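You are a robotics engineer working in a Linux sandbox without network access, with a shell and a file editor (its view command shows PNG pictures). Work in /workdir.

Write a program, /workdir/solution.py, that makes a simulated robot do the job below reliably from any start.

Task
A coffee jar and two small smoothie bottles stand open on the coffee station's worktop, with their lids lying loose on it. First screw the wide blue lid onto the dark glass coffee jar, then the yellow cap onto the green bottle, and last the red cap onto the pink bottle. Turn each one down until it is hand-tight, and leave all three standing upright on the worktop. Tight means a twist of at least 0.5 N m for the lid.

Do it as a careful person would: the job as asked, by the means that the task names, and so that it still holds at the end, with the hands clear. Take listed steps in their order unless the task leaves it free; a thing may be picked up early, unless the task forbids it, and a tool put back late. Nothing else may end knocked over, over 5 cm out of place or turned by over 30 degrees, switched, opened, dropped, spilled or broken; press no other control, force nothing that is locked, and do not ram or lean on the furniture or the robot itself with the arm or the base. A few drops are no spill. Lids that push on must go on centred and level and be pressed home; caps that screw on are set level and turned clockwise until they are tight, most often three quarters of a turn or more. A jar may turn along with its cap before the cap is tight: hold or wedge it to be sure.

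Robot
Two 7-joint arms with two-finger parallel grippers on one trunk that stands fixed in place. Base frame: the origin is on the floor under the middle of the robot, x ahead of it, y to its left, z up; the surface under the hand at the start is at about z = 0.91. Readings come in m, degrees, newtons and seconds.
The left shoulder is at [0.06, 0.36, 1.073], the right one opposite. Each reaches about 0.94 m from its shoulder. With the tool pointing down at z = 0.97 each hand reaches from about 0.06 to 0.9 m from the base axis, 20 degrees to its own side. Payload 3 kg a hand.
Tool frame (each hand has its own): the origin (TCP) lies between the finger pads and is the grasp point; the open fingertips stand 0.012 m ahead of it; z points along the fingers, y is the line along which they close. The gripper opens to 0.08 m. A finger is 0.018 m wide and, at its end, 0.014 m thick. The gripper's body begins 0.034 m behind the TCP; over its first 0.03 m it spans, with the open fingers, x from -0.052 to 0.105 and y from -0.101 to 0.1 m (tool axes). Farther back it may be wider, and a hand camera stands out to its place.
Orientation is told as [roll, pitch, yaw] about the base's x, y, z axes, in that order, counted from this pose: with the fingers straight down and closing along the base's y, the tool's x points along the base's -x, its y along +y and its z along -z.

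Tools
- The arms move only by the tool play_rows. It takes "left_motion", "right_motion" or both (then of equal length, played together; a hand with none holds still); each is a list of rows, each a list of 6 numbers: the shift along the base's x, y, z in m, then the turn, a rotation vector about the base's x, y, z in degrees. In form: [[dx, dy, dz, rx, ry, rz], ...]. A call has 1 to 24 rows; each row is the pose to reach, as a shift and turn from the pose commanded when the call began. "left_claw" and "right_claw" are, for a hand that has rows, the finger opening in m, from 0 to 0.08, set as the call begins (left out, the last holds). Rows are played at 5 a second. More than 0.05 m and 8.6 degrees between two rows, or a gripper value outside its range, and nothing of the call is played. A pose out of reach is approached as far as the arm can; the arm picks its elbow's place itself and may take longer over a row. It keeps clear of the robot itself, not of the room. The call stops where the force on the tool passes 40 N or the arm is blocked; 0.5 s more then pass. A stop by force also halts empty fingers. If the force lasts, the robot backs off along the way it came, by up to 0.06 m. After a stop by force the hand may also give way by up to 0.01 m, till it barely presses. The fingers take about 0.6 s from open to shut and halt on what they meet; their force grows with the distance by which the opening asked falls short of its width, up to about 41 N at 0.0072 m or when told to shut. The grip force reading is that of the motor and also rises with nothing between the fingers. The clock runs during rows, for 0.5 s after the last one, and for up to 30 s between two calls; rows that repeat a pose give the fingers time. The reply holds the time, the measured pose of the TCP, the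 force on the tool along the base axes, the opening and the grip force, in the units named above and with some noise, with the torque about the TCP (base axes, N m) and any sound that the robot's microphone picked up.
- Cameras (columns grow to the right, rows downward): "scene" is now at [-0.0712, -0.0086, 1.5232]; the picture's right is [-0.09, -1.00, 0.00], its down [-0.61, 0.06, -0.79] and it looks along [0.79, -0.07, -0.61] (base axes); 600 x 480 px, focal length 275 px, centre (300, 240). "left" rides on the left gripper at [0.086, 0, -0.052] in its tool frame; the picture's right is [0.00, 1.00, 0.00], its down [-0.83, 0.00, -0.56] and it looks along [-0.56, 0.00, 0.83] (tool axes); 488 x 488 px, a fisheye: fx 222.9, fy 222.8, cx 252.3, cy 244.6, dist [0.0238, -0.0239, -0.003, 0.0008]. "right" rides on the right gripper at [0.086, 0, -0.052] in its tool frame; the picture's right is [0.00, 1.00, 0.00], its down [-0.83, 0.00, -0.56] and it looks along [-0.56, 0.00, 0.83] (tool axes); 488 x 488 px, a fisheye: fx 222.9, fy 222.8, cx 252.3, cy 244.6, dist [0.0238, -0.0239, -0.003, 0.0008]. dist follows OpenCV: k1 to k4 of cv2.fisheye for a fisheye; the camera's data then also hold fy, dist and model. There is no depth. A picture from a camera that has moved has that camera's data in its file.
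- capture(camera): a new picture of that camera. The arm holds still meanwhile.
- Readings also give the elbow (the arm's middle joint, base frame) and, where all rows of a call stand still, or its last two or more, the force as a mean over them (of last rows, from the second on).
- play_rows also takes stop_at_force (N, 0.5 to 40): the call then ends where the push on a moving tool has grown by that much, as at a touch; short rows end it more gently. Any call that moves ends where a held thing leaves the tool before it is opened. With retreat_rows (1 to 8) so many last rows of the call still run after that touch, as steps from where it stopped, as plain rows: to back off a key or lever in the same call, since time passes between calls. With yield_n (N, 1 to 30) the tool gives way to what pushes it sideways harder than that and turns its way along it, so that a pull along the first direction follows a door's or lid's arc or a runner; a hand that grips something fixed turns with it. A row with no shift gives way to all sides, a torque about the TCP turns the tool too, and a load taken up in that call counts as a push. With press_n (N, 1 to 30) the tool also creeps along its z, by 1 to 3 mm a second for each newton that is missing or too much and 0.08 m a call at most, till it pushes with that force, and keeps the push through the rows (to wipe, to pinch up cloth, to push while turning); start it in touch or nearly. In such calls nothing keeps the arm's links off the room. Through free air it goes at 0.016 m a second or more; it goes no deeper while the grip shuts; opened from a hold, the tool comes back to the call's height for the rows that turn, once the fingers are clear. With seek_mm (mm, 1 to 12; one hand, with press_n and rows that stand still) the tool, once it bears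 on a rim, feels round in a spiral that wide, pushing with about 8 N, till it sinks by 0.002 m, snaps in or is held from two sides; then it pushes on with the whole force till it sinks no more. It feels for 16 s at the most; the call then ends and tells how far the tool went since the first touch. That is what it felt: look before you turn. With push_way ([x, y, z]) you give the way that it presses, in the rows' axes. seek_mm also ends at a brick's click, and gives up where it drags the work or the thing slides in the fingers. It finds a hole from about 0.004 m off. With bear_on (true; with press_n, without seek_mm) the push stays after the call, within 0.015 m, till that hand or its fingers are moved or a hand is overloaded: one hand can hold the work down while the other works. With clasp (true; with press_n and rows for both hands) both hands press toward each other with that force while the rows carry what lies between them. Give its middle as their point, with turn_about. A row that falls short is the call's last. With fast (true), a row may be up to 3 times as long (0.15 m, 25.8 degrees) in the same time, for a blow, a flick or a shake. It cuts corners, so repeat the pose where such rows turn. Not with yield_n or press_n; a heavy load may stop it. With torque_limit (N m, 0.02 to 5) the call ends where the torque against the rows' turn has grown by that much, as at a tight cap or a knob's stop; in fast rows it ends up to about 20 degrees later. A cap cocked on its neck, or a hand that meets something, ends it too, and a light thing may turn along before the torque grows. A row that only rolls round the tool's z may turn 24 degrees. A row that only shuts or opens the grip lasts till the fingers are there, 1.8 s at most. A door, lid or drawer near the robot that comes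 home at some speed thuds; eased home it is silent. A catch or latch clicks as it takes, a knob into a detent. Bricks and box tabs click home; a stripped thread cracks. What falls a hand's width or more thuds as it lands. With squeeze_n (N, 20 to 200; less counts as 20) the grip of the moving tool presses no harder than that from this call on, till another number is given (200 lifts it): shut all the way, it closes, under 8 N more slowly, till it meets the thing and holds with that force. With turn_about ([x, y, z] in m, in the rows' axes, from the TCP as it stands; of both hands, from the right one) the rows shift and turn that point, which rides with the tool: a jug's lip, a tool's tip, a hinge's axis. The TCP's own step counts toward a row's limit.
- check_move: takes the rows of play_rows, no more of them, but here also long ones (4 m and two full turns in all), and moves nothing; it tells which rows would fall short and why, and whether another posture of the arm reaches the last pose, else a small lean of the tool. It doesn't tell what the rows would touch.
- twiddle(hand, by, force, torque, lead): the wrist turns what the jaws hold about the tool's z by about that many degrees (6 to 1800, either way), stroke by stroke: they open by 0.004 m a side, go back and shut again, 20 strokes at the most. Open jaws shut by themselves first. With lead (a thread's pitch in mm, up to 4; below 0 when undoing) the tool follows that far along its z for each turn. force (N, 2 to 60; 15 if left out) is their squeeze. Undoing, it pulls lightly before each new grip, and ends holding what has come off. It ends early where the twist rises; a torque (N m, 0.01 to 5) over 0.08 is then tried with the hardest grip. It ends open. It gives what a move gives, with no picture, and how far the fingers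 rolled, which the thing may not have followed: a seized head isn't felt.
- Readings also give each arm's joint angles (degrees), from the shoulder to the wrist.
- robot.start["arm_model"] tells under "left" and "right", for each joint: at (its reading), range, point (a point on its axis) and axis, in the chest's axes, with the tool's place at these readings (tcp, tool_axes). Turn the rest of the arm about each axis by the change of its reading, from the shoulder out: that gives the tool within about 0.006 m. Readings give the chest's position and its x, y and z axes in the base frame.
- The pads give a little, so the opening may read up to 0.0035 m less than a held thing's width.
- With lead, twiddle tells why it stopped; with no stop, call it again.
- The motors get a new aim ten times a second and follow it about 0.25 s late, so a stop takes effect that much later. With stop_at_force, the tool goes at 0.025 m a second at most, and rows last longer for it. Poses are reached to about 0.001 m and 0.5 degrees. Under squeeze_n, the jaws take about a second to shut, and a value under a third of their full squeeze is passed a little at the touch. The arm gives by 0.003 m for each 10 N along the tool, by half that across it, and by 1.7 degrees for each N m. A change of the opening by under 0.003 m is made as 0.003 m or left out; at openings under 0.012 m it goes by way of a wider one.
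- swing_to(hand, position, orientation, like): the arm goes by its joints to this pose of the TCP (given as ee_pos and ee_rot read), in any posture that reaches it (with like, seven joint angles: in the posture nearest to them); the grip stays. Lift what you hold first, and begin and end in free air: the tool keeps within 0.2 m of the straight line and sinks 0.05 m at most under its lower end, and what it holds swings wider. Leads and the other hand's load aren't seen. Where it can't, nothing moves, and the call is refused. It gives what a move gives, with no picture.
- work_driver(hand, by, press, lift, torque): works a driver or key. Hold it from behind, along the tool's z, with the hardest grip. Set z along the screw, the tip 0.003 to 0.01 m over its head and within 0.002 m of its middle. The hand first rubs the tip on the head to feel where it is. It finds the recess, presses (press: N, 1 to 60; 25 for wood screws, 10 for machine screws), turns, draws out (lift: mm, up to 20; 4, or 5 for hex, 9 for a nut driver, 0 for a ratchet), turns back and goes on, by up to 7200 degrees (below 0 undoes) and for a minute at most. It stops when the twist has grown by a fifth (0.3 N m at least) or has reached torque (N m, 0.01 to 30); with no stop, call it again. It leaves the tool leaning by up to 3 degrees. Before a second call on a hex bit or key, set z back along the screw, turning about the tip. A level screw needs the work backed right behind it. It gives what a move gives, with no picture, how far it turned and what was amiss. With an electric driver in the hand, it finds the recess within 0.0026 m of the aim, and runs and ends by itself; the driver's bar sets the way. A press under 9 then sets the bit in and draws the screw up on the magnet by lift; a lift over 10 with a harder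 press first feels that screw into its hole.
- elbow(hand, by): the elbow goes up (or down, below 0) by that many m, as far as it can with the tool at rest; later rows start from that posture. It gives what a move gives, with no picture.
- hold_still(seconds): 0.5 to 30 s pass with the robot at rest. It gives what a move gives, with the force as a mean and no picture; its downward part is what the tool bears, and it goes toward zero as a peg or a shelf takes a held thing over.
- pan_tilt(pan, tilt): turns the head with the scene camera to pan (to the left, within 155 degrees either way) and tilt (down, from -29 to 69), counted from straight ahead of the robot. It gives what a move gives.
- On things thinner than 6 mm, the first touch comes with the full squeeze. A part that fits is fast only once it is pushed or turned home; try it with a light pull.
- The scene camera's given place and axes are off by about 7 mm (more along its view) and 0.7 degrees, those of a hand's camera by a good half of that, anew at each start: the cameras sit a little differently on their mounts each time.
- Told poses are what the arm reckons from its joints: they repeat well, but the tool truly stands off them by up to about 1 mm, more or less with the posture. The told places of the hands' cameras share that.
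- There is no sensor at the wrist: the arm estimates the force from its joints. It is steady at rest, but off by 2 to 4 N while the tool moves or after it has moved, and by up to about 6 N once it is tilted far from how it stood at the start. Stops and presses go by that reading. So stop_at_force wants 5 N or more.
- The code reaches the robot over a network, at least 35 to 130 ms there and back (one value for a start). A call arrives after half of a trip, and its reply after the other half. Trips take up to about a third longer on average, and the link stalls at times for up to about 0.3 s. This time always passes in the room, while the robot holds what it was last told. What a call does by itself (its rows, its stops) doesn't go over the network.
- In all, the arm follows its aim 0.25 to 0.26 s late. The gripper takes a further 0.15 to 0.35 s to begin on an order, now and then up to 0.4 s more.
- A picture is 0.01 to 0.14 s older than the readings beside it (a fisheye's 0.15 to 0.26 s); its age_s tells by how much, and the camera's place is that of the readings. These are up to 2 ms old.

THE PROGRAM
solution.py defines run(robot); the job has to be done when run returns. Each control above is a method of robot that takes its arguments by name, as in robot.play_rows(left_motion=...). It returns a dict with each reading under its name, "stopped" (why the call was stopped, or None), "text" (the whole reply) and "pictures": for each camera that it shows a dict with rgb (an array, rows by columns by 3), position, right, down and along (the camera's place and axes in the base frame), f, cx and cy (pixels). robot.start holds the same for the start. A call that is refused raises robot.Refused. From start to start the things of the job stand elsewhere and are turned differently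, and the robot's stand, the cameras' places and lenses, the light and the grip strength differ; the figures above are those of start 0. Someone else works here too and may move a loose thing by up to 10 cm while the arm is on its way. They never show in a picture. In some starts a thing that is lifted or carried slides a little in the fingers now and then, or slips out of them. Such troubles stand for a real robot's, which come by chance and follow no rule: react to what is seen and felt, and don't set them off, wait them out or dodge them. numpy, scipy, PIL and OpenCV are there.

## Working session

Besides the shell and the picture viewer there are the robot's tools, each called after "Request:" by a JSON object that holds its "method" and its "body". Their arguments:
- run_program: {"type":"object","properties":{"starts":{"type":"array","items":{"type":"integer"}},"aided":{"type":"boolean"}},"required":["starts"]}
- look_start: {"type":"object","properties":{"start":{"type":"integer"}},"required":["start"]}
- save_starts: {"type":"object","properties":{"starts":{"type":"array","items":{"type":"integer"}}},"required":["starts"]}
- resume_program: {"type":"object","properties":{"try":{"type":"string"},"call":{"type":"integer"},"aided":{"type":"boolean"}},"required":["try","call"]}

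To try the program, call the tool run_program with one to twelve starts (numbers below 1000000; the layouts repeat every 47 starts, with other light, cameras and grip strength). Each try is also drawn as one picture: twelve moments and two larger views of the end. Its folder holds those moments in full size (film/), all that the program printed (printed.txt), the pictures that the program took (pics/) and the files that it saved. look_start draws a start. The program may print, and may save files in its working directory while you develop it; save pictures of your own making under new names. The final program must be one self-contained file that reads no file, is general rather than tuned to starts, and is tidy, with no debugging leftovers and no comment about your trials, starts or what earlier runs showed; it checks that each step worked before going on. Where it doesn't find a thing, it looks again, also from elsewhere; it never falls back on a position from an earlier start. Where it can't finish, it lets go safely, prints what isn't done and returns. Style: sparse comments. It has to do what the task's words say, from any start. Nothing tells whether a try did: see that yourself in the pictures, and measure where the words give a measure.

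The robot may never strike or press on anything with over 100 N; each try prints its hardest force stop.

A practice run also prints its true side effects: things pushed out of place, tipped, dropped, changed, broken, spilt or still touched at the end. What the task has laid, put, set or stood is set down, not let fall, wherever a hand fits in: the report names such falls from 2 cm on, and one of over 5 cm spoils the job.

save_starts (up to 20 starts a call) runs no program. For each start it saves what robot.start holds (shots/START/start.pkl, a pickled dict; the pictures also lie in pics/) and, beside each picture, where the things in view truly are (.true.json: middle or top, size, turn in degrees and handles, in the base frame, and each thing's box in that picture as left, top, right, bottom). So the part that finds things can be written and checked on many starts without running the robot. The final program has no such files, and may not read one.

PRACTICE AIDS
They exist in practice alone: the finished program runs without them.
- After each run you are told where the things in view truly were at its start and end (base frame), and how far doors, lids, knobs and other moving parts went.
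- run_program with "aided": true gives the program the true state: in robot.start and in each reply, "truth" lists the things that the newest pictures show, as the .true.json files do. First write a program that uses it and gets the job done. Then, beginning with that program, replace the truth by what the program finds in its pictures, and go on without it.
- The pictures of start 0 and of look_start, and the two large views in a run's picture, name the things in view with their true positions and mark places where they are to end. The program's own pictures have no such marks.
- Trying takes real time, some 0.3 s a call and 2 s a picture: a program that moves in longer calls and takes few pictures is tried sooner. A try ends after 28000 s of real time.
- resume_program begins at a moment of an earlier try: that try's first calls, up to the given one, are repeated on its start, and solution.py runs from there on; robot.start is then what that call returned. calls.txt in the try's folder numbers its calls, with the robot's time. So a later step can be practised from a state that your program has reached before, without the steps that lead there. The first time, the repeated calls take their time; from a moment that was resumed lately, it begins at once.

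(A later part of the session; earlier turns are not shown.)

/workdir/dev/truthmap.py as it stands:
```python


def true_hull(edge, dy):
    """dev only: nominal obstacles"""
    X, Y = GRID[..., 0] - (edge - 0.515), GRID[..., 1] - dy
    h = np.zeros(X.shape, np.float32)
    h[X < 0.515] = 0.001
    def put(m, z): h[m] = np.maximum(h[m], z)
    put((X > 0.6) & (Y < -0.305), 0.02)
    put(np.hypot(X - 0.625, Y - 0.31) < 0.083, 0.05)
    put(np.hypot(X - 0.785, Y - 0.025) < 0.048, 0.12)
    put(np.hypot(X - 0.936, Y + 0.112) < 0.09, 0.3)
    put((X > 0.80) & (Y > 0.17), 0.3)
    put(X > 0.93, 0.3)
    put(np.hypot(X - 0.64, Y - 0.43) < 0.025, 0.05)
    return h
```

```bash
cd /workdir; cat dev/p_2plan.py
```

```text
STEP = 2 * CELL
PLAN = GRID[::2, ::2]
LEVELS = np.array([0.002, 0.015, 0.026, 0.07, 0.11, 0.125, 0.152, 0.167, 0.2, 0.24])
SPAN = 52
LIFT = 0.006
OVERHEAD = 400  # the price of lifting a cap over everything; its path is then the goal alone
Route = namedtuple("Route", "hand rot outline costs before")
Carry = namedtuple("Carry", "thing hand rot path")
Plan = namedtuple("Plan", "cost carry turner holder yaw sweeps")


def cell(xy):
    return tuple(np.clip(np.round((xy - CORNER) / STEP).astype(int), 0, np.array(PLAN.shape[:2]) - 1))


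def halo(gap):
    """The price of coming that near to a thing."""
    return np.where(gap < 0.002, 30, 3 * np.clip(1 - (gap - 0.002) / 0.018, 0, 1) ** 2).astype(np.float32)


def astray(thing, xy):
    """The price of leaving the thing there, and not where it stood."""
    return 4000 * np.clip(norm(xy - thing.home) - 0.015, 0, None)


def spread(layer, kernel):
    return np.maximum(cv2.filter2D(layer, -1, kernel, borderType=cv2.BORDER_REPLICATE), 0)


def outline(parts):
    """For each level, the ground covered by what reaches down to it; the TCP is over the middle."""
    kernels = np.zeros((len(LEVELS), 2 * SPAN + 1, 2 * SPAN + 1), np.float32)
    for kernel, height in zip(kernels, LEVELS):
        for points in parts:
            low = points[points[:, 2] < height + 0.005]
            if len(low):
                cv2.fillConvexPoly(kernel, cv2.convexHull(np.round(low[:, 1::-1] / STEP).astype(np.int32) + SPAN), 1.0)
    return kernels


def posed(rot, height, opening):
    return [points @ rot.T + UP * height for points in gripper(opening)]


def footprint(radius):
    return np.c_[radius * unit(np.arange(0, 360, 10)), np.zeros(36)]


def wide(shape):
    """The opening with which the fingers come down round a thing."""
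    return min(OPEN, shape.width + 0.028)


def grip_height(shape, rot):
    return max(shape.grip, 0.0138 + 0.009 * norm(rot[:2, 2]))


def travel_height(rot):
    return 0.197 - min(points[:, 2].min() for points in posed(rot, 0, OPEN))


class Planner:
    """Chooses grips, places and paths from the things' places and a map of how high the rest may be."""

    def __init__(self, hands, things, hull, edge):
        self.hands, self.things, self.edge = hands, things, edge
        self.rest = np.array([blur(hull[::2, ::2] > below, 1.0) for below in np.r_[0, LEVELS[:-1]]])
        self.near = {thing: self.around(thing) for thing in things}
        self.holding = outline([points - [back, 0, 0] for points in posed(level(0), HOLD_HEIGHT, OPEN)
                                for back in (0.006, 0.06, 0.12)])
        self.turning = outline([points for yaw in range(-90, 91, 15) for points in posed(downward(yaw), 0.146, OPEN)])

    @staticmethod
    def around(thing):
        distance = norm(PLAN - thing.xy)
        radii = [next((radius for radius, top in thing.shape.tiers if top > below), -1) for below in np.r_[0, LEVELS[:-1]]]
        return np.array([halo(distance - radius) for radius in radii])

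    def layers(self, absent):
        return self.rest + sum(self.near[thing] for thing in self.things if thing not in absent)

    @staticmethod
    def risk(layers, kernels):
        return np.max([spread(layer, kernel) for layer, kernel in zip(layers, kernels) if kernel.any()], axis=0)

    @staticmethod
    def window(layers, xy):
        i, j = cell(xy)
        return np.pad(layers, ((0, 0), (SPAN, SPAN), (SPAN, SPAN)), "edge")[:, i:i + 2 * SPAN + 1, j:j + 2 * SPAN + 1]

    @staticmethod
    def in_way(thing, kernels, path):
        """For each place of the thing, its risk to an outline that moves along the path."""
        marks = np.zeros(PLAN.shape[:2], np.float32)
        marks[tuple(np.transpose([cell(xy) for xy in path]))] = 1
        distance = STEP * np.hypot(*np.indices((33, 33)) - 16)
        swept = [spread(marks, kernels[np.searchsorted(LEVELS, top)][::-1, ::-1].copy()) > 0.5 for _, top in thing.shape.tiers]
        return np.max([spread(np.float32(ground), halo(distance - radius))
                       for ground, (radius, _) in zip(swept, thing.shape.tiers)], axis=0)

    @staticmethod
    def reaches(hand, xy, rot, height):
        slack = [hand.chain.slack(above(xy, z), rot) for z in (height, travel_height(rot))]
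        return np.minimum(*slack) > 0.008

    def grips(self, hand, thing, layers, leans):
        """Grips from above, as (cost, yaw, lean, outline), best first."""
        window, found = self.window(layers, thing.xy), []
        for yaw, lean in itertools.product(-hand.side * np.arange(-60, 121, 15), leans):
            rot = downward(yaw, lean)
            height = grip_height(thing.shape, rot)
            if self.reaches(hand, thing.xy, rot, height):
                kernels = outline(posed(rot, height, wide(thing.shape)))
                cost = 3 * (window * kernels).sum(axis=(1, 2)).max() + 0.2 * lean + 0.03 * abs(yaw)
                found.append((cost, yaw, lean, kernels))
        return sorted(found, key=lambda grip: grip[0])

    def routes(self, thing, absent):
        """The cost of carrying the thing to each place, for the best grips of both hands."""
        layers, found = self.layers([thing, *absent]), []
        for hand in self.hands:
            grips = self.grips(hand, thing, layers, (0, 10, 20, 30, 40) if thing.height > 0.1 else (0, 10, 20))
            upright = [grip for grip in grips if grip[2] < grips[0][2] or abs(grip[1] - grips[0][1]) > 40]
            for cost, yaw, lean, _ in grips[:1] + upright[:1]:
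                rot = downward(yaw, lean)
                height = grip_height(thing.shape, rot)
                kernels = outline(posed(rot, height, wide(thing.shape)) + [footprint(thing.radius)])
                risk = self.risk(layers, kernels) + 1e4 * ~self.reaches(hand, PLAN, rot, height)
                costs, before = cheapest(risk, cell(thing.xy))
                if isinstance(thing, Cap):
                    before[costs.ravel() > OVERHEAD], costs = -1, np.minimum(costs, OVERHEAD)
                found.append(Route(hand, rot, kernels, cost + costs + 3 * risk, before))
        return found

    @staticmethod
    def carry(thing, route, goal):
        path = [np.ravel_multi_index(goal, PLAN.shape[:2])]
        while route.before[path[-1]] >= 0:
            path.append(route.before[path[-1]])
        return Carry(thing, route.hand, route.rot, PLAN.reshape(-1, 2)[path[::-1]])

    def work(self, vessel, cap, absent):
        """The best way to close the vessel if the absent things were not there."""
        layers, routes = self.layers([vessel, *absent]), self.routes(vessel, absent)
        if not routes:
            return Plan(np.inf, *[None] * 5)
        depth = PLAN[..., 0] - self.edge
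        room = (3 * self.risk(layers[1:], self.holding[1:]) + 3 * self.risk(layers, self.turning)
                + 2e3 * np.clip(0.062 - depth, 0, None) + 1e4 * ((depth < 0.05) | (depth > 0.115)))
        fetch = np.min([route.costs for route in routes], axis=0)
        fetch[cell(vessel.xy)] = -20
        best = Plan(np.inf, *[None] * 5)
        for turner, holder in itertools.permutations(self.hands):
            able = (self.reaches(turner, PLAN, TOOL_DOWN, 0.15) & (holder.side * PLAN[..., 1] < 0.12)
                    & (holder.chain.slack(above(PLAN, HOLD_HEIGHT), level(0)) > 0.04))
            picks = self.grips(turner, cap, self.layers([vessel, cap, *absent]), [0])
            for cost, yaw, _, kernels in picks if cap in self.things and cap not in absent else [(0, 0, 0, 0 * self.turning)]:
                total = fetch + room + 1e4 * ~able + cost + 3 * self.in_way(vessel, kernels, [cap.xy])
                spot = np.unravel_index(np.argmin(total), total.shape)
                if total[spot] < best.cost:
                    route = min(routes, key=lambda route: route.costs[spot])
                    carry = self.carry(vessel, route, spot)
                    sweeps = [(route.outline, carry.path), (self.holding, carry.path[-1:]),
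                              (self.turning, carry.path[-1:]), (kernels, [cap.xy])]
                    best = Plan(total[spot], carry, turner, holder, yaw, sweeps)
        return best

    def clear_away(self, thing, plan, cap):
        """The cost and the carry that take the thing out of the plan's way."""
        depth = PLAN[..., 0] - self.edge
        price = 3 * sum(self.in_way(thing, kernels, path) for kernels, path in plan.sweeps) + 1e4 * (depth < 0.055)
        price += 400 * np.clip(0.16 - depth if thing.height > 0.1 else depth - 0.08, 0, None)
        for other in self.things:
            if other is not thing:
                price += 600 * np.clip(0.12 - norm(PLAN - other.xy), 0, None)
        if thing is cap:
            vessel, layers, picks = plan.carry.thing, self.layers([plan.carry.thing, cap]), []
            layers = layers + self.around(vessel.at(plan.carry.path[-1]))
            for yaw in -plan.turner.side * np.arange(-45, 121, 45):
                picks.append(self.risk(layers, outline(posed(downward(yaw), cap.shape.grip, wide(cap.shape)))))
            price += 3 * np.min(picks, axis=0) + 1e4 * ~self.reaches(plan.turner, PLAN, TOOL_DOWN, cap.shape.grip)
        if isinstance(thing, Vessel) and thing.tight and thing.home is not None:
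            price += np.minimum(astray(thing, PLAN), 150)
        return self.best_carry(thing, price)

    def best_carry(self, thing, price):
        """The cost and the carry to the best place, each place having its price."""
        options = [(np.inf, None)]
        for route in self.routes(thing, []):
            total = route.costs + price
            spot = np.unravel_index(np.argmin(total), total.shape)
            options.append((total[spot], self.carry(thing, route, spot)))
        return min(options, key=lambda option: option[0])

    def resting_place(self, hand, cap):
        """A free place near the middle where the hand can lay the cap down."""
        depth = PLAN[..., 0] - self.edge
        risk = self.risk(self.layers([cap]), outline(posed(TOOL_DOWN, cap.shape.grip, OPEN) + [footprint(cap.radius + 0.01)]))
        price = 3 * risk + 20 * abs(PLAN[..., 1]) + 100 * abs(depth - 0.09)
        price += 1e4 * ((depth < 0.055) | ~self.reaches(hand, PLAN, TOOL_DOWN, cap.shape.grip))
        return PLAN.reshape(-1, 2)[price.argmin()]

    def overlook(self, cap):
        """The hand, attitude and place that safely bring a camera most nearly straight over the cap."""
        layers, options = self.layers([]), []
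        for hand in self.hands:
            for yaw in -hand.side * np.arange(-60, 121, 30):
                rot, height = downward(yaw), travel_height(TOOL_DOWN)
                price = 1000 * norm(PLAN - 0.086 * unit(yaw) - cap.xy) + 0.03 * abs(yaw) - 20 * hand.side * cap.xy[1]
                price += self.risk(layers, outline(posed(rot, height, OPEN))) + 1e4 * ~self.reaches(hand, PLAN, rot, height)
                options.append((price.min(), hand, rot, PLAN.reshape(-1, 2)[price.argmin()]))
        return min(options, key=lambda option: option[0])[1:]

    def nudge(self, hand, cap, axis):
        """The safest push that tips a cap off its edge: the tool's attitude, and from where to where it goes."""
        layers, height, options = self.layers([cap]), 1.6 * cap.radius + 0.012, []
        for way, yaw in itertools.product((axis, -axis), -hand.side * np.arange(-60, 121, 15)):
            *ends, landing = cap.xy + np.outer([-0.05, 0.01, 0.075], way)
            kernels = outline(posed(downward(yaw), height, 0.0))
            cost = sum((self.window(layers, xy) * kernels).sum(axis=(1, 2)).max() for xy in ends)
            cost += 50 * layers[0][cell(landing)] + 0.03 * abs(yaw) + 1e4 * ~self.reaches(hand, ends[0], downward(yaw), height)
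            options.append((cost, downward(yaw), *above(ends, height)))
        cost, *push = min(options, key=lambda option: option[0])
        print("   nudge", cost) #D
        if cost > 600:
            raise Setback(f"there is no room to tip the {cap.name} off its edge")
        return push

    def put(self, thing, xy):
        thing.xy = xy
        self.near[thing] = self.around(thing)

    def make_room(self, plan, absent):
        """The cost of the work once the absent things are cleared away, and the first of these carries."""
        vessel, places, total, carries = plan.carry.thing, [thing.xy for thing in absent], 0, []
        for _ in absent:
            left = [thing for thing in absent if thing not in [carry.thing for carry in carries]]
            cost, carry = min((self.clear_away(thing, plan, vessel.cap) for thing in left), key=lambda option: option[0])
            total += 150 + cost
            if carry:
                carries.append(carry)
                self.put(carry.thing, carry.path[-1])
        total += self.work(vessel, vessel.cap, []).cost
        for thing, xy in zip(absent, places):
            self.put(thing, xy)
        return total, carries[0] if carries else None

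    def next_step(self, vessel):
        """A plan for closing the vessel, and the carry that must first make room for it, if any."""
        plan = self.work(vessel, vessel.cap, [])
        best = (plan.cost, plan, None)
        others = [thing for thing in self.things if thing is not vessel]
        for count in (1, 2):
            for absent in itertools.combinations(others, count):
                if best[0] < 200 * count:
                    break
                plan = self.work(vessel, vessel.cap, absent)
                if plan.cost + 180 * count < best[0]:
                    cost, carry = self.make_room(plan, absent)
                    best = min(best, (cost, plan, carry), key=lambda option: option[0])
        print("   plan", vessel.name, np.round(best[0]), best[2] and (best[2].thing.name, best[2].path[-1].round(3))) #D
        if best[0] > 5000:
            raise Setback(f"no safe way to close the {vessel.name} was found")
        return best[1:]

    def homeward(self, vessels):
        """The least cost of putting the vessels back, and the carry with which that begins, if any."""
        best = (sum(astray(vessel, vessel.xy) for vessel in vessels), None)
        for vessel in vessels:
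            xy = vessel.xy
            if norm(xy - vessel.home) < 0.035:
                continue
            cost, carry = self.best_carry(vessel, astray(vessel, PLAN) + 1e4 * (PLAN[..., 0] < self.edge + 0.045))
            if carry and norm(carry.path[-1] - xy) > 0.02:
                self.put(vessel, carry.path[-1])
                cost += self.homeward([other for other in vessels if other is not vessel])[0]
                self.put(vessel, xy)
                best = min(best, (cost, carry), key=lambda option: option[0])
        return best


def cheapest(risk, start):
    """Path costs from the start to every cell, and each cell's forerunner."""
    index = np.arange(risk.size).reshape(risk.shape)
    links = [(index[:-1], index[1:], 1), (index[:, :-1], index[:, 1:], 1),
             (index[:-1, :-1], index[1:, 1:], 1.414), (index[:-1, 1:], index[1:, :-1], 1.414)]
    a, b, length = (np.concatenate([np.broadcast_to(link[k], link[0].shape).ravel() for link in links]) for k in range(3))
    weights = length * (0.3 + 0.25 * (risk.ravel()[a] + risk.ravel()[b]))
    costs, before = dijkstra(sparse.csr_matrix((weights, (a, b)), (risk.size,) * 2), directed=False,
                             indices=index[start], return_predecessors=True)
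    return costs.reshape(risk.shape), before
```

```bash
cd /workdir; cat dev/p_3eyes.py
```

```text
# x, y to the hand's own side, height, yaw to its own side, lean
SURVEY = ((0.64, 0.33, 0.32, -70, 0), (0.69, 0.17, 0.30, -100, 0), (0.66, 0.07, 0.28, 25, 0),
          (0.50, 0.06, 0.29, 0, 15), (0.54, 0.26, 0.33, -10, -20))
SURVEY_SHIFTS = ((0, 0), (-0.03, 0.04), (-0.02, -0.04))
RUN = 8


def ramp(values, low, high):
    return np.clip((values - low) / (high - low), 0, 1).astype(np.float32)


def disc(outer, inner=-1.0):
    distance = STEP * np.hypot(*np.indices((41, 41)) - 20)
    kernel = np.float32((distance <= outer) & (distance > inner))
    return kernel / kernel.sum()


def square(reach, step):
    line = np.arange(-reach, reach + step / 2, step)
    return np.array(list(itertools.product(line, line, [0])))


def contour(view, thing):
    """Points a pixel apart on the thing's outline as the view sees it, and the way outward at each."""
    heights = np.linspace(0, thing.height, 60)
    radii = np.interp(heights, *np.transpose(thing.shape.profile))
    scale = 1 / (1 - heights / (view.eye[2] - TOP))
    middles, ways = (thing.xy - view.eye[:2]) * scale[:, None], unit(np.arange(0, 360, 2))
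    shadows = middles[:, None] + (radii * scale)[:, None, None] * ways
    rim = (radii * scale - norm(shadows[:, :, None] - middles)).max(axis=-1) < 1e-5
    i, j = np.array(np.nonzero(rim))[:, np.argsort(np.arctan2(*(shadows[rim] - middles[30]).T))]
    points = above(thing.xy + radii[i, None] * ways[j], heights[i])
    length = np.cumsum(np.minimum(norm(np.diff(np.column_stack(view.pixels(points)), axis=0)), 3))
    even = np.searchsorted(length, np.arange(max(1, length[-1] // RUN) * RUN))
    return points[even], np.c_[ways[j[even]], 0 * even]


def unhidden(view, others):
    return view.clear * np.prod([1 - view.cover(contour(view, other)[0]) for other in others], axis=0, dtype=np.float32)


def nearer(view, thing, others):
    return [other for other in others if norm(other.xy - view.eye[:2]) < norm(thing.xy - view.eye[:2])]


def outline_evidence(view, thing, shifts, others):
    """How well the picture shows the thing's outline, for each shift of the thing."""
    def project(points):
        return np.stack(view.pixels(points), axis=-1)

    def at(image, pixels):
        return pick(image, pixels[..., 0], pixels[..., 1])

    points, ways = contour(view, thing)
    base, pixels = project(points), project(points + shifts[:, None])
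    along, outward = project(points + 0.001 * np.cross(ways, UP)) - base, project(points + 0.001 * ways) - base
    along /= norm(along)[:, None]
    across = along[:, ::-1] * [1, -1]
    millimetre = across * (np.sign((outward * across).sum(axis=1)) * norm(outward))[:, None]
    counts = at(cv2.erode(unhidden(view, nearer(view, thing, others)), np.ones((9, 9))), base[None])[0] > 0.99
    colour, grey = np.log(blur(view.rgb, 0.8) + 12), np.log(blur(view.rgb.mean(axis=2), 0.8) + 10)

    # a step in colour, steady along the outline
    steps = (at(colour, pixels + across) - at(colour, pixels - across)).reshape(len(shifts), -1, RUN, 3).mean(axis=2)
    strength = np.hypot(steps.mean(axis=2), 2 * norm(steps - steps.mean(axis=2, keepdims=True)))
    score = np.repeat(np.sqrt(strength + 0.05), RUN, axis=1)
    # lines that run with the outline, on it and just inside
    gx, gy = cv2.Sobel(grey, -1, 1, 0) / 8, cv2.Sobel(grey, -1, 0, 1) / 8
    lines = np.dstack([gx * gx - gy * gy, 2 * gx * gy]) / (gx * gx + gy * gy + 9e-4)[..., None]
    doubled = np.c_[across[:, 0] ** 2 - across[:, 1] ** 2, 2 * across[:, 0] * across[:, 1]]
    score += sum((at(lines, pixels - k * millimetre) * doubled).sum(axis=2) for k in range(4)) / 4
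    # the worktop's speckle outside and none inside
    for k in (1, 2, 3, 4, 5, -1, -2, -3, -4, -5):
        beside = pixels + k * millimetre
        score += np.sign(k) * np.log(abs(at(grey, beside + 1.5 * along) - at(grey, beside - 1.5 * along)) + 0.04) / 5
    return (score * counts).sum(axis=1)


def refine(views, thing, others, reach):
    """Moves the thing, within that reach, to where its outline fits the views best."""
    views = sorted(views, key=lambda view: norm(view.eye - above(thing.xy, thing.height)))[:8]
    for shifts in (square(reach, 0.0015), square(0.002, 0.0004)):
        score = sum(outline_evidence(view, thing, shifts, others) for view in views)
        thing.xy = thing.xy + shifts[np.argmax(score), :2]


def hollowness(view, cap):
    """How much darker the cap's upper side is inside than at its rim, white glare aside."""
    light = np.log(np.ptp((blur(view.rgb, 0.7) / 255) ** 2.2, axis=2) + 1e-3) / 2.2
    radii = cap.radius - np.arange(0.001, 0.013, 0.0005)
    rings = view.sample(light, above(cap.xy + radii[:, None, None] * unit(np.arange(0, 360, 3)), cap.height))
    sectors = rings.reshape(len(radii), -1, 10).mean(axis=2)
    return np.median((np.maximum.accumulate(sectors) - sectors)[5:].max(axis=0))


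class Chart:
    """The worktop as several views show it: its grain, its front edge and how high things on it may be."""

    def __init__(self, views):
        grains, valid = (np.array(part, np.float32) for part in zip(*[view.grain() for view in views]))
        weights = valid
        for _ in range(3):
            total, count = (grains * weights).sum(axis=0), weights.sum(axis=0)
            alike = valid * [likeness(grain, (total - grain * weight) / (count - weight + 0.2))
                             for grain, weight in zip(grains, weights)]
            weights = np.clip((alike - 0.3) / 0.5, 0.02, 1) * valid
        self.grain = total / (count + 0.2)
        speckle = cv2.cornerMinEigenVal(self.grain, 11)
        speckled = speckle > 0.3 * np.median(speckle[count > 2])
        bare = [self.plain(view, fit) & speckled for view, fit in zip(views, alike)]
        self.known = np.any(bare, axis=0)
        middle = abs(GRID_Y[0]) < 0.3
        self.edge = np.median(GRID_X[np.argmax(blur(self.known, 3)[:, middle] > 0.5, axis=0), 0])
        self.heights = np.full(GRID_X.shape, 0.3, np.float32)
        for height in np.r_[LEVELS[:0:-1], 0.09, 0.05, 0]:
            free = sum(on_map(ground, view.eye[:2] + (GRID - view.eye[:2]) / (1 - height / (view.eye[2] - TOP)))
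                       for view, ground in zip(views, bare)) > 0.5
            self.heights[free] = np.minimum(self.heights[free], height)
        self.heights = cv2.medianBlur(self.heights, 5)

    @staticmethod
    def plain(view, alike):
        """Where the view shows the bare worktop."""
        colour = np.log(blur(view.sample(view.rgb, above(GRID, 0)), 3) + 4)
        colour -= np.median(colour[alike >= min(0.75, alike.max())], axis=0)
        light = colour.mean(axis=2, keepdims=True)
        return (alike > 0.6) & (norm(colour - light) < 0.2) & (light[..., 0] < 0.6)

    def tinted(self, view, tint):
        """How much each pixel has that colour."""
        points = above(GRID[self.known][None, ::20], 0)
        seen = view.sample(view.clear, points) > 0.99
        light = np.median(view.sample(blur(view.rgb, 3), points)[seen], axis=0).max()
        hue, saturation, value = cv2.split(cv2.cvtColor(blur(view.rgb, 1.0) + 2, cv2.COLOR_RGB2HSV))
        return (ramp(tint.spread - abs((hue - tint.hue + 180) % 360 - 180), -3, 3)
                * ramp(saturation - tint.saturation, -0.07, 0.07) * ramp(tint.brightness - value / light, -0.12, 0.12))

    def spot(self, views, thing, height, others):
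        """Where the thing's colour best forms a disc at that height: (score, place)."""
        points, score, count = above(PLAN, height), 0, 1
        inside, around = disc(0.88 * thing.radius), disc(thing.radius + 0.02, thing.radius + 0.004)
        for view in views:
            counts = view.sample(unhidden(view, others), points) * (norm(points - view.eye) < 0.65)
            score += cv2.filter2D(counts * view.sample(self.tinted(view, thing.tint), points), -1, inside - 0.6 * around)
            count += cv2.filter2D(counts, -1, inside)
        on_top = PLAN[..., 0] > self.edge
        score = score / count * on_top
        if thing.tint is DARK:
            tall = np.float32(self.heights[::2, ::2] > 0.06)
            solid, crowded = cv2.filter2D(tall, -1, disc(0.032)), cv2.filter2D(tall * on_top, -1, disc(0.07, 0.05))
            score *= 2.2 * ramp(ramp(solid, 0, 0.6) - crowded, 0, 1)
        self.second = (score * (norm(PLAN - PLAN.reshape(-1, 2)[score.argmax()]) > 0.05)).max() #D
        return score.max(), PLAN.reshape(-1, 2)[score.argmax()]

    def shares(self, view, thing, others):
        """The shares of the thing's silhouette that have its colour, and that show the worktop instead."""
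        inside = cv2.erode(view.cover(contour(view, thing)[0]), np.ones((5, 5))) * unhidden(view, nearer(view, thing, others))
        tint = thing.cap.tint if isinstance(thing, Vessel) and thing.capped else thing.tint
        tint = tint._replace(saturation=min(tint.saturation, 0.25))  # glare makes it pale
        grain, valid = view.grain()
        known = (view.sample(inside, above(GRID, 0)) > 0.99) & valid & self.known
        return ((inside * self.tinted(view, tint)).sum() / (inside.sum() + 1),
                (likeness(grain, self.grain)[known] > 0.6).sum() / (known.sum() + 200))

    def hull(self, things):
        """How high everything but the things may be."""
        hull = self.heights.copy()
        for thing in things:
            hull[norm(GRID - thing.xy) < thing.radius + 0.012] = 0
        depth, brush = GRID_X - self.edge, cv2.getStructuringElement(cv2.MORPH_ELLIPSE, (17, 17))
        hull = np.minimum(hull, np.where(depth < 0.27, 0.11, 0.3)) * (depth > 0.004)
        # rims, bellies and handles stand out over worktop that shows bare
        margins = [top * cv2.dilate(cv2.morphologyEx(np.uint8(hull > over), cv2.MORPH_OPEN, brush), brush, iterations=width)
                   for over, top, width in ((0, 0.025, 1), (0.06, 0.069, 1), (0.11, 0.3, 2))]
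        return np.where(depth < 0.004, 0.001, np.max([cv2.dilate(hull, np.ones((3, 3))), *margins], axis=0))


class Eyes:
    """Keeps the things' places and the map of the worktop up to date."""

    def __init__(self, robot, hands, vessels):
        self.robot, self.hands, self.vessels = robot, hands, vessels
        self.mounts = {hand: np.zeros(6) for hand in hands}
        self.first = [View(robot.start["pictures"][hand.name], self.mounts[hand], hand) for hand in hands]
        self.shifts = itertools.cycle(SURVEY_SHIFTS)
        self.chart, self.hull, self.edge, self.missed = None, None, 0.5, {}

    def look(self, hand):
        hand.readings.update(self.robot.hold_still(seconds=0.5))
        return View(self.robot.capture(camera=hand.name)["pictures"][hand.name], self.mounts[hand], hand)

    def survey(self):
        """Looks over the worktop with each hand in turn and finds all things anew."""
        views, self.first, shift = self.first, [], next(self.shifts)
        for hand in self.hands:
            for x, y, height, yaw, lean in SURVEY:
                place = (np.array([x, y]) + shift) * [1, hand.side]
                if hand.go(above(place, height), downward(hand.side * yaw, lean), step=0.045):
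                    raise Setback(f"the {hand.name} hand was stopped while it looked around")
                views.append(self.look(hand))
            if not hand.go(hand.rest, TOOL_DOWN, step=0.045):
                hand.relax()
        if self.chart is None:
            calibrate(views, list(self.mounts.values()))
        self.chart = Chart(views)
        self.edge, found = self.chart.edge, []
        for vessel in self.vessels[::-1]:
            capped = self.chart.spot(views, vessel.cap, vessel.kind.shut.tiers[-1][1], [])[0] > 0.45
            vessel.shape = vessel.kind.shut if capped else vessel.kind.open
            if not capped:
                vessel.turned, vessel.tight = 0, False
            self.find(views, vessel, vessel.cap if capped else vessel, vessel.height if capped else 0.075, found)
            found.append(vessel)
        for vessel in self.vessels:
            if not vessel.capped:
                self.find(views, vessel.cap, vessel.cap, vessel.cap.height, found)
        self.hull = self.chart.hull(standing(self.vessels))

    def find(self, views, thing, mark, height, others):
        """Finds the thing by the colour of the mark, which shows at that height."""
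        score, thing.xy = self.chart.spot(views, mark, height, others)
        self.L(thing, score) #D
        if score < 0.33:
            raise Setback(f"the {thing.name} is not in sight")
        refine(views, thing, others, 0.009 if isinstance(mark, Cap) else 0.024)

    def others(self, thing):
        return [other for other in standing(self.vessels) if other is not thing]

    def sighting(self, view, thing):
        """The thing as the view shows it, if that is near its known place."""
        seen = thing.at(thing.xy)
        refine([view], seen, self.others(thing), 0.036)
        colour, bare = self.chart.shares(view, seen, self.others(thing))
        self.L(thing, 'sight', 1000 * (seen.xy - thing.xy), colour, bare, hollowness(view, seen) if isinstance(thing, Cap) else 0.0) #D
        if norm(seen.xy - thing.xy) < 0.012 and bare < 0.15 and colour > (0.5 if isinstance(thing, Cap) else 0.04):
            return seen
        return None

    def confirm(self, hand, thing):
        """Where the thing is, from one view or if need be a second; no vessel in sight may have gone."""
        for rise in (0, 0.05):
            if rise:
                hand.go(hand.pos + rise * UP)
            view = self.look(hand)
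            seen = self.sighting(view, thing)
            gone = [vessel for vessel in self.vessels if vessel is not thing and self.chart.shares(view, vessel, [])[1] > 0.3]
            gone = [other for other in gone + [thing] * (seen is None) if not self.found_again(other)]
            if not gone:
                if isinstance(thing, Cap) and view.eye[2] > TOP + 0.2:
                    thing.upside_down = hollowness(view, seen or thing) > 0.085
                return (seen or thing).xy
        self.missed.update({other: other.xy for other in gone})
        raise Setback(f"the {gone[0].name} is not where it was")

    def found_again(self, thing):
        """Whether the survey that followed on missing the thing showed it at that very place."""
        return thing in self.missed and norm(self.missed[thing] - thing.xy) < 0.005

    def axis_of(self, hand, cap):
        """With the camera straight over the cap: the way its axis points if it stands on its edge, else None."""
        view, points = self.look(hand), square(0.06, 0.001).reshape(121, 121, 3) + above(cap.xy, cap.radius)
        coloured = self.chart.tinted(view, cap.tint._replace(saturation=min(cap.tint.saturation, 0.55)))
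        patches = cv2.connectedComponents(np.uint8(view.sample(coloured * view.clear, points) > 0.5))[1]
        points = points[patches == 1 + np.bincount(patches.ravel(), minlength=2)[1:].argmax(), :2]
        if len(points) < 200:
            return None
        spreads, ways = np.linalg.eigh(np.cov(points.T))
        self.L(cap, 'axis', len(points), 1000 * (points.mean(axis=0) - cap.xy), spreads[0] / spreads[1], ways[:, 0]) #D
        if spreads[0] > 0.55 * spreads[1]:
            return None
        cap.xy = points.mean(axis=0)
        return ways[:, 0]

    def pinpoint(self, hand, vessel):
        """Fixes the vessel's place from three sides, with the hand over it."""
        views = []
        for yaw in hand.side * np.array([45, -30, -105]):
            hand.go(hand.pos, downward(yaw))
            views.append(self.look(hand))
        refine(views, vessel, self.others(vessel), 0.009)
```

```bash
cd /workdir; cat dev/p_4job.py; cat dev/build.py; cat dev/t16.py; cat dev/sub.py
```

```text
LIGHT, HARD = 22, 200
PITCH = 0.0045
STROKE = 55
ATTEMPTS = 10
# A cap in the hand, and the place and grip with which it can be laid down
Load = namedtuple("Load", "cap xy rot")


def yaw_and_lean(rot):
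    return np.degrees([np.arctan2(-rot[0, 1], rot[1, 1]), np.arccos(min(1, -rot[2, 2]))])


def facing(hand, roll):
    """Fingers level, pointing to the other hand's side."""
    return turn([0, roll, 0]) @ turn([-90 * hand.side, 0, 0]) @ TOOL_DOWN


def ensure(hand, stopped):
    if stopped:
        raise Setback(f"the {hand.name} hand was stopped: {stopped}")


class Job:
    def __init__(self, robot):
        readings = dict(robot.start)
        self.hands = [Hand(robot, readings, name) for name in SIDE]
        self.vessels = [Vessel("coffee jar", JARS, DARK, Cap("blue lid", LID, BLUE)),
                        Vessel("green bottle", BOTTLES, GREEN, Cap("yellow cap", CAP, YELLOW)),
                        Vessel("pink bottle", BOTTLES, PINK, Cap("red cap", CAP, RED))]
        self.eyes = Eyes(robot, self.hands, self.vessels)

    def planner(self):
        return Planner(self.hands, standing(self.vessels), self.eyes.hull, self.eyes.edge)

    def other(self, hand):
        return self.hands[hand is self.hands[0]]

    def travel(self, hand, xy, rot, claw=None, height=None):
        """Takes the hand over everything to above xy, along the front of the worktop."""
        goal, front = above(xy, height or travel_height(rot)), self.eyes.edge + 0.13
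        leave = above(hand.pos[:2], max(travel_height(hand.rot), hand.pos[2] - TOP))
        ends = [np.r_[min(point[0], front), point[1:]] if norm(xy - leave[:2]) > 0.03 else point for point in (leave, goal)]
        poses = [(leave, hand.rot)]
        if claw not in (None, hand.claw) and leave[2] > hand.pos[2] + 0.01:
            ensure(hand, hand.follow(poses))
        for point, angles in zip(np.linspace(*ends, 5), np.linspace(yaw_and_lean(hand.rot), yaw_and_lean(rot), 5)):
            attitude = downward(*angles)
            poses.append((above(point[:2], max(point[2] - TOP, travel_height(attitude))), attitude))
        ensure(hand, hand.follow([*poses, (goal, rot)], claw=claw))

    def park(self, hand):
        if norm(hand.pos - hand.rest) > 0.02:
            self.travel(hand, hand.rest[:2], TOOL_DOWN, OPEN, hand.rest[2] - TOP)
        hand.relax()

    def take(self, hand, thing, rot):
        """Grips the thing from above, where it is seen to be."""
        self.park(self.other(hand))
        self.travel(hand, thing.xy, rot, wide(thing.shape))
        height = grip_height(thing.shape, rot)
        thing.xy = self.eyes.confirm(hand, thing)
        if isinstance(thing, Cap):
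            if hand.feel(above(thing.xy, 0.06), rot, force=9):
                raise Setback(f"something is in the way over the {thing.name}")
            thing.xy = self.eyes.confirm(hand, thing)
        self.reach_round(hand, thing, above(thing.xy, height), rot)
        self.grasp(hand, thing, thing.shape.width, LIGHT if isinstance(thing, Cap) else HARD)
        self.T("took", hand, thing) #D

    @staticmethod
    def reach_round(hand, thing, place, rot):
        """Lowers the open fingers gently to their place."""
        if hand.pos[2] > place[2] + 0.025:
            hand.feel(place + 0.02 * UP, rot)
        hand.feel(place, rot, step=0.004)
        if hand.pos[2] > place[2] + 0.004:
            raise Setback(f"the fingers did not get down round the {thing.name}")
        hand.settle(place, rot)

    @staticmethod
    def grasp(hand, thing, width, squeeze):
        if abs(hand.grip(0, squeeze_n=squeeze) - width) > 0.004:
            print("   width", hand.width) #D
            raise Setback(f"the {thing.name} is not well between the fingers")

    def carry(self, carry):
        """Moves a thing just clear of the worktop, so that a slip does no harm; ends early if it drags."""
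        thing, hand, rot, path = carry
        self.take(hand, thing, rot)
        if isinstance(thing, Cap) and len(path) == 1:
            hand.load = Load(thing, path[0], rot)
            self.lay_down(hand)
            return
        thing.xy, height, rest = hand.pos[:2], hand.pos[2] - TOP, hand.read("mean force")[2]
        if thing.home is None:
            thing.home = thing.xy
        hand.go(above(thing.xy, height + LIFT), rot)
        for xy in path[:1:-2][::-1]:
            stopped = hand.feel(above(xy, height + LIFT), rot, force=10)
            self.L("%.1f" % (hand.read("force")[2] - rest)) #D
            if stopped or isinstance(thing, Vessel) and hand.read("force")[2] > rest:
                self.T("carried DRAG " + str(stopped)[:90], hand, thing) #D
                hand.go(above(thing.xy, height + LIFT), rot, step=0.004)
                break
            thing.xy = xy
        hand.feel(above(thing.xy, height - 0.0005), rot, step=0.002)
        hand.grip(wide(thing.shape))
        self.T("carried", hand, thing) #D

    def arrange(self, vessel):
        """Brings the vessel to a place where both hands have room; returns the plan for that place."""
        for _ in range(40):
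            plan, first = self.planner().next_step(vessel)
            if first is None and len(plan.carry.path) < 3:
                return plan
            self.carry(first or plan.carry)
        raise Setback(f"the {vessel.name} does not get to a clear place")

    def lay_down(self, hand):
        """Lays the cap in the hand on the worktop."""
        cap, xy, rot = hand.load
        self.travel(hand, xy, rot)
        cap.fallen = bool(hand.feel(above(xy, 0.045), rot, force=9))
        if not cap.fallen:
            hand.feel(above(xy, grip_height(cap.shape, rot) - 0.001), rot, step=0.003)
        cap.xy, hand.load = xy, None
        hand.grip(wide(cap.shape))

    def tip_over(self, cap):
        """If a fall has left the cap standing on its edge, pushes it over and looks around again."""
        for _ in range(2):
            hand, rot, xy = self.planner().overlook(cap)
            self.park(self.other(hand))
            self.travel(hand, xy, rot)
            axis = self.eyes.axis_of(hand, cap)
            if axis is None:
                return
        rot, start, end = self.planner().nudge(hand, cap, axis)
        self.travel(hand, start[:2], rot, 0.004)
        if not hand.feel(start, rot):
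            hand.feel(end, rot, step=0.003)
        self.withdraw()
        self.eyes.survey()

    def take_off(self, vessel):
        """Takes a cap that sits loose, and maybe askew, off its vessel."""
        cap, hand = vessel.cap, max(self.hands, key=lambda hand: hand.side * vessel.xy[1])
        self.park(self.other(hand))
        self.travel(hand, vessel.xy, TOOL_DOWN, OPEN)
        self.reach_round(hand, cap, above(vessel.xy, vessel.kind.open.tiers[-1][1] + 0.009), TOOL_DOWN)
        self.grasp(hand, cap, cap.shape.width + 0.001, LIGHT)
        hand.load = Load(cap, self.planner().resting_place(hand, cap), TOOL_DOWN)
        vessel.shape = vessel.kind.open
        hand.go(above(vessel.xy, 0.21), step=0.002)
        self.lay_down(hand)

    def turn_over(self, giver):
        """Passes the cap in the hand to the other one, which lays it down the other way up."""
        cap, taker, across = giver.load.cap, self.other(giver), np.array([0, giver.side, 0])
        load = Load(cap, self.planner().resting_place(taker, cap), TOOL_DOWN)
        meeting = above([self.eyes.edge + 0.06, 0], 0.3)
        place, rot = meeting - (2 * cap.shape.grip - cap.height) * across, facing(taker, 90)
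        self.travel(giver, (meeting + 0.1 * across)[:2], TOOL_DOWN, height=0.3)
        try:
            ensure(giver, giver.go(meeting, facing(giver, 0)))
            giver.settle(meeting, facing(giver, 0))
            ensure(taker, taker.follow([(place - 0.2 * across, TOOL_DOWN), (place - 0.05 * across, rot)], claw=OPEN))
            ensure(taker, taker.feel(place, rot, force=9))
            taker.settle(place, rot)
            self.grasp(taker, cap, cap.shape.width, LIGHT)
            giver.load, taker.load = None, load
        finally:
            for hand in (giver, taker) if taker.load else (taker, giver):
                away = np.array([0, 0.06 * hand.side, 0])
                if not hand.load:
                    hand.grip(OPEN)
                hand.follow([(hand.pos + away, hand.rot), (hand.pos + 2 * away, TOOL_DOWN)])
                if not hand.load:
                    self.park(hand)
        self.lay_down(taker)

    def seat(self, hand, vessel, rim):
        """Tries the likeliest places over the rim, till the cap in the hand sinks onto the thread."""
        sink, offsets = vessel.kind.sink, square(0.005, 0.0002)[:, :2]
        chance = prior = np.exp(-0.5 * norm(offsets / [0.0014, 0.0011]) ** 2)
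        # the first touch is off the middle: it tells the rim's height even if the cap has slid in the fingers
        xy = vessel.xy + [0, 0.004]
        hand.go(above(xy, hand.pos[2] - TOP), TOOL_DOWN)
        hand.feel(above(xy, rim + 0.004), TOOL_DOWN, force=6)
        for _ in range(40):
            over = max(rim, hand.pos[2] - TOP) + 0.0025
            hand.go(above(hand.pos[:2], over), TOOL_DOWN)
            hand.settle(above(xy, over), TOOL_DOWN)
            touched = hand.gripping and hand.feel(above(xy, rim - sink - 0.011), TOOL_DOWN, step=0.0015, force=6)
            height = hand.pos[2] - TOP
            self.T("hop %s %.1f" % ((hand.pos[:2] - vessel.xy) * 1000, 1000 * (height - rim)), hand, vessel) #D
            if not (touched and hand.gripping):
                break
            if height < rim - 0.6 * sink:
                return
            if height > rim + 0.002:
                rim, chance = height, prior
            chance = chance * (1 - 0.97 * np.exp(-(norm(vessel.xy + offsets - hand.pos[:2]) / 0.001) ** 4))
            xy = vessel.xy + offsets[chance.argmax()]
        hand.go(above(hand.pos[:2], rim + 0.01), TOOL_DOWN, step=0.002)
        raise Setback(f"the {vessel.cap.name} did not go onto the {vessel.name}")

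    def set_on(self, hand, vessel, rot):
        """Fetches the cap and sets it on the vessel's thread."""
        cap = vessel.cap
        self.take(hand, cap, rot)
        hand.load, cap.fallen, rim = Load(cap, cap.xy, rot), False, vessel.height + hand.pos[2] - TOP
        if cap.upside_down:
            self.turn_over(hand)
            raise Setback(f"the {cap.name} lay upside down")
        self.travel(hand, vessel.xy, TOOL_DOWN)
        self.eyes.confirm(hand, vessel)
        self.T("over", hand, cap) #D
        self.seat(hand, vessel, rim)
        vessel.shape, hand.load = vessel.kind.shut, None
        hand.grip(wide(cap.shape))
        self.T("laid", hand, vessel) #D

    def hold(self, hand, vessel):
        """Grips the vessel from the front."""
        rot, front = level(0), np.array([self.eyes.edge - 0.06, vessel.xy[1]])
        place = above(vessel.xy - [vessel.kind.back, 0], HOLD_HEIGHT)
        ensure(hand, hand.swing(above(front, 0.3), rot, HOLDING_POSTURE) or hand.go(above(front, 0.18), rot, claw=OPEN))
        self.eyes.confirm(hand, vessel)
        ensure(hand, hand.follow([(above(front, 0.09), rot), (above(front, HOLD_HEIGHT + 0.002), rot)])
               or hand.feel(place - [0.06, 0, -0.002], rot, force=9))
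        hand.settle(place - [0.06, 0, 0], rot)
        ensure(hand, hand.feel(place, rot, step=0.004, force=8))
        hand.settle(place, rot)
        self.grasp(hand, vessel, vessel.kind.waist, HARD)
        self.T("holds", hand, vessel) #D

    def let_go(self, turner, holder, vessel):
        """Frees the holding hand while the other steadies the vessel. A finger that clings is drawn off sideways."""
        turner.go(turner.pos, TOOL_DOWN)
        self.grasp(turner, vessel.cap, vessel.cap.shape.width, LIGHT)
        place, rot, rest = holder.pos, holder.rot, holder.read("force")[1]
        holder.grip(OPEN)
        aside = np.array([0, np.copysign(1, rest - holder.read("force")[1]), 0])
        self.T("x opened pull %.1f" % (holder.read("force")[1] - rest), holder, vessel) #D
        for reach in (0.016, 0.022, 0.028, -0.016, -0.022, -0.028, 0.034, -0.034):
            if not holder.feel(place - [0.035, 0, 0], rot, step=0.004, force=8):
                turner.grip(wide(vessel.cap.shape))
                return
            print("   CLING", reach, holder.read("force")) #D
            holder.go(place, rot)
            turner.grip(0, squeeze_n=HARD)
            holder.go(place + reach * aside, rot, step=0.004)
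            self.T("x peeled", holder, vessel) #D
            holder.go(place, rot, step=0.004)
        turner.grip(OPEN)
        turner.go(turner.pos + 0.06 * UP, step=0.01)
        raise Stuck(f"the {vessel.name} clings to the {holder.name} hand")

    def back_out(self, hand):
        """Takes the holding hand back and up."""
        hand.grip(OPEN)
        front = np.array([self.eyes.edge - 0.06, hand.pos[1]])
        ensure(hand, hand.feel(np.r_[front, hand.pos[2] + 0.001], level(0), force=10) or hand.go(above(front, 0.18), level(0)))

    @staticmethod
    def stand_up(turner, holder, vessel):
        """Swings a vessel upright that the holding fingers have squeezed out and that now leans in the other hand."""
        place, rot = turner.pos, turn([0, 18, 0]) @ turner.rot
        holder.grip(OPEN)
        turner.follow([(place + 0.005 * UP, turner.rot), (place + 0.005 * UP, rot)])
        turner.feel(place - 0.005 * UP, rot, step=0.002)
        turner.grip(OPEN)
        raise Setback(f"the {vessel.name} slipped out of the {holder.name} hand")

    def stroke(self, turner, holder, vessel):
        """Turns the cap on by one stroke; true if the holding hand felt it come to its end."""
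        rest, width, twists = holder.read("ft_torque")[2], holder.width, np.zeros(1)
        turner.play([[0, 0, -0.0008, 0, 0, 0]])
        end, ended = vessel.turned + 2 * STROKE, False
        while vessel.turned < end and not ended:
            step = 10 if twists.max() < 0.25 else 3
            stopped = turner.play([[0, 0, -PITCH * part / 360, 0, 0, -part] for part in (step / 2, step)])
            if not holder.gripping:
                self.stand_up(turner, holder, vessel)
            ensure(turner, stopped)
            vessel.turned += step
            twists = np.append(twists, rest - holder.read("ft_torque")[2])
            # a stiff cap goes on a little under a firm twist, and a weak grip slips before the twist is hard
            ended = twists[-1] > 1.25 or (twists > 0.75).sum() >= vessel.kind.firm or (twists[:-14] > 0.5).any()
            ended = ended or holder.width < width - 0.002
            self.L("%d:%.2f" % (vessel.turned, twists[-1])) #D
        loaded = holder.read("ft_torque")[2]
        turner.grip(wide(vessel.cap.shape))
        self.T("stroke drop %.2f" % (holder.read("ft_torque")[2] - loaded), turner, vessel.cap) #D
        return ended and twists.max() > 0.7 and holder.read("ft_torque")[2] - loaded > 0.4

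    def tighten(self, turner, holder, vessel):
        """Turns the cap stroke by stroke till it is tight."""
        cap, height = vessel.cap, vessel.shape.grip + 0.0035
        self.travel(turner, vessel.xy, downward(STROKE), wide(cap.shape))
        self.reach_round(turner, cap, above(vessel.xy, height), downward(STROKE))
        while vessel.turned < 900 and not vessel.tight:
            turner.settle(above(vessel.xy, height - PITCH * min(vessel.turned, 360) / 360), downward(STROKE))
            self.grasp(turner, cap, cap.shape.width, HARD)
            vessel.tight = self.stroke(turner, holder, vessel)
        self.T("tight %.0f" % vessel.turned, turner, cap) #D
        if vessel.turned < 3 * STROKE:
            vessel.tight = False
            self.grasp(turner, cap, cap.shape.width, HARD)
            turner.go(turner.pos, downward(STROKE))
            turner.grip(wide(cap.shape))
        if not vessel.tight:
            vessel.turned = 0

    def locate(self, hand, vessel):
        self.travel(hand, vessel.xy, downward(45 * hand.side), OPEN)
        vessel.xy = self.eyes.confirm(hand, vessel)
        self.eyes.pinpoint(hand, vessel)
        self.T("pinpoint %s" % (1000 * vessel.xy).round(1), hand, vessel) #D

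    def close(self, vessel):
        if vessel.capped and vessel.turned < 2 * STROKE:
            self.take_off(vessel)
        if vessel.cap.fallen and not vessel.capped:
            self.tip_over(vessel.cap)
        plan = self.arrange(vessel)
        turner, holder = plan.turner, plan.holder
        self.park(holder)
        if not vessel.capped:
            self.locate(turner, vessel)
            self.set_on(turner, vessel, downward(plan.yaw))
        self.locate(turner, vessel)
        self.park(turner)
        self.hold(holder, vessel)
        self.tighten(turner, holder, vessel)
        self.let_go(turner, holder, vessel)
        self.park(turner)
        self.back_out(holder)
        if not vessel.tight:
            raise Setback(f"the {vessel.cap.name} does not run on its thread")
        self.eyes.confirm(holder, vessel)
        self.withdraw()

    def put_back(self):
        """Carries the vessels back to where they stood, as near as that is safe."""
        for _ in range(20):
            cost, carry = self.planner().homeward([vessel for vessel in self.vessels if vessel.home is not None])
            print("   home", round(cost), carry and (carry.thing.name, carry.path[-1].round(3), carry.thing.home.round(3))) #D
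            if carry is None:
                break
            self.carry(carry)
            self.travel(carry.hand, carry.thing.xy, carry.rot)
            carry.thing.xy = self.eyes.confirm(carry.hand, carry.thing)
        self.withdraw()

    def withdraw(self):
        """Lays down or lets go what the hands have and takes them to their resting places, the upper one first."""
        for hand in sorted(self.hands, key=lambda hand: hand.rot[2, 2]):
            if hand.rot[2, 2] > -0.5:
                if hand.pos[2] < TOP + 0.15:
                    self.back_out(hand)
                self.swing_back(hand)
            elif hand.load and hand.grip(0) > 0.02:
                self.lay_down(hand)
            elif hand.claw == 0:
                hand.grip(min(OPEN, hand.width + 0.02))
            if hand.load:
                hand.load.cap.fallen, hand.load = True, None
            try:
                self.park(hand)
            except Setback:
                self.swing_back(hand)

    @staticmethod
    def swing_back(hand):
        hand.go(above(hand.pos[:2], 0.3))
        ensure(hand, hand.swing(hand.rest, TOOL_DOWN, RESTING_POSTURE))

    def left(self):
        return [vessel for vessel in self.vessels if not vessel.tight]


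def run(robot):
    job = Job(robot)
    for _ in range(ATTEMPTS):
        try:
            job.withdraw()
            job.eyes.survey()
            while job.left():
                job.close(job.left()[0])
            job.put_back()
            return
        except (Setback, robot.Refused) as setback:
            print("Looking again:", setback)
        except Stuck as trouble:
            print("The hands are not clear:", trouble)
            break
    else:
        try:
            job.withdraw()
        except (Setback, robot.Refused) as setback:
            print("The hands are not clear:", setback)
    undone = [f"the {vessel.cap.name} on the {vessel.name}" for vessel in job.left()]
    print("Not done:", ", ".join(undone) or "putting the vessels back")
import sys,re
mode=sys.argv[1]
parts={'aided':['p_0head','p_1view','p_2plan','truthmap','d_trutheyes','p_4job','d_log'],
       'dev':['p_0head','p_1view','p_2plan','p_3eyes','p_4job','d_log'],
       'final':['p_0head','p_1view','p_2plan','p_3eyes','p_4job']}[mode]+sys.argv[2:]
s=''.join(open(f'/workdir/dev/{p}.py').read() for p in parts)
if mode=='final': s=''.join(l for l in s.splitlines(True) if not l.rstrip().endswith('#D'))
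compile(s,'solution.py','exec'); open('/workdir/solution.py','w').write(s); print(len(s.splitlines()),'lines')
exec(open('/workdir/dev/t15.py').read().rsplit("if __na"+"me__",1)[0])
exec(open('/workdir/dev/truthmap.py').read())
out=pickle.load(open('/tmp/charts.pkl','rb'))
_p=print
def print(*a): pass
class R: pass
def vessels(): return [Vessel("coffee jar", JARS, DARK, Cap("blue lid", LID, BLUE)),Vessel("green bottle", BOTTLES, GREEN, Cap("yellow cap", CAP, YELLOW)),Vessel("pink bottle", BOTTLES, PINK, Cap("red cap", CAP, RED))]
def mv(c):
    if c.thing.home is None: c.thing.home=c.thing.xy
    c.thing.xy=c.path[-1]
def simulate(H,Vs,hull,edge,dy):
    o='';t0=time.time()
    try:
      for v in Vs:
        for k in range(6):
            P=Planner(H,standing(Vs),hull,edge); plan,first=P.next_step(v)
            if first is None: break
            o+=f' mv {first.thing.name[:3]}({first.path[-1][0]-edge:.2f},{first.path[-1][1]-dy:.2f})'; mv(first)
        mv(plan.carry); v.shape=v.kind.shut; v.tight=True
        o+=f' | {v.name[:3]}{plan.cost:.0f} {plan.carry.hand.name[0]}{np.degrees(np.arccos(-plan.carry.rot[2,2])):.0f}{plan.turner.name[0]}({v.xy[0]-edge:.3f},{v.xy[1]-dy:.2f})'
      for k in range(8):
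        cost,c=Planner(H,standing(Vs),hull,edge).homeward(Vs)
        if c is None: break
        mv(c); o+=f' H {c.thing.name[:3]}{cost:.0f}'
      o+=' off '+str([int(1000*norm(v.xy-v.home)) for v in Vs])
    except Setback as e: o+=' FAIL '+str(e)
    return o+' %.0fs'%(time.time()-t0)
if __name__=='__main__':
 for d,(C,T0) in list(out.items())[int(sys.argv[1])::2]:
  r=R(); r.start=pickle.load(open('/workdir/shots/%s/start.pkl'%d.split('start')[1],'rb')); H=[Hand(r,r.start,n) for n in SIDE]
  Vs=vessels()
  for t in standing(Vs): t.xy=T0[t.name].xy
  _p(d[-7:],simulate(H,Vs,C.hull(standing(Vs)),C.edge,T0['blue lid'].xy[1]+.22),flush=True)
def sub(f,a,b):
    s=open(f).read(); assert s.count(a)==1,(f,a,s.count(a)); open(f,'w').write(s.replace(a,b))
H,W,P,Y,J=['/workdir/dev/p_%s.py'%n for n in ('0head','1view','2plan','3eyes','4job')]
```

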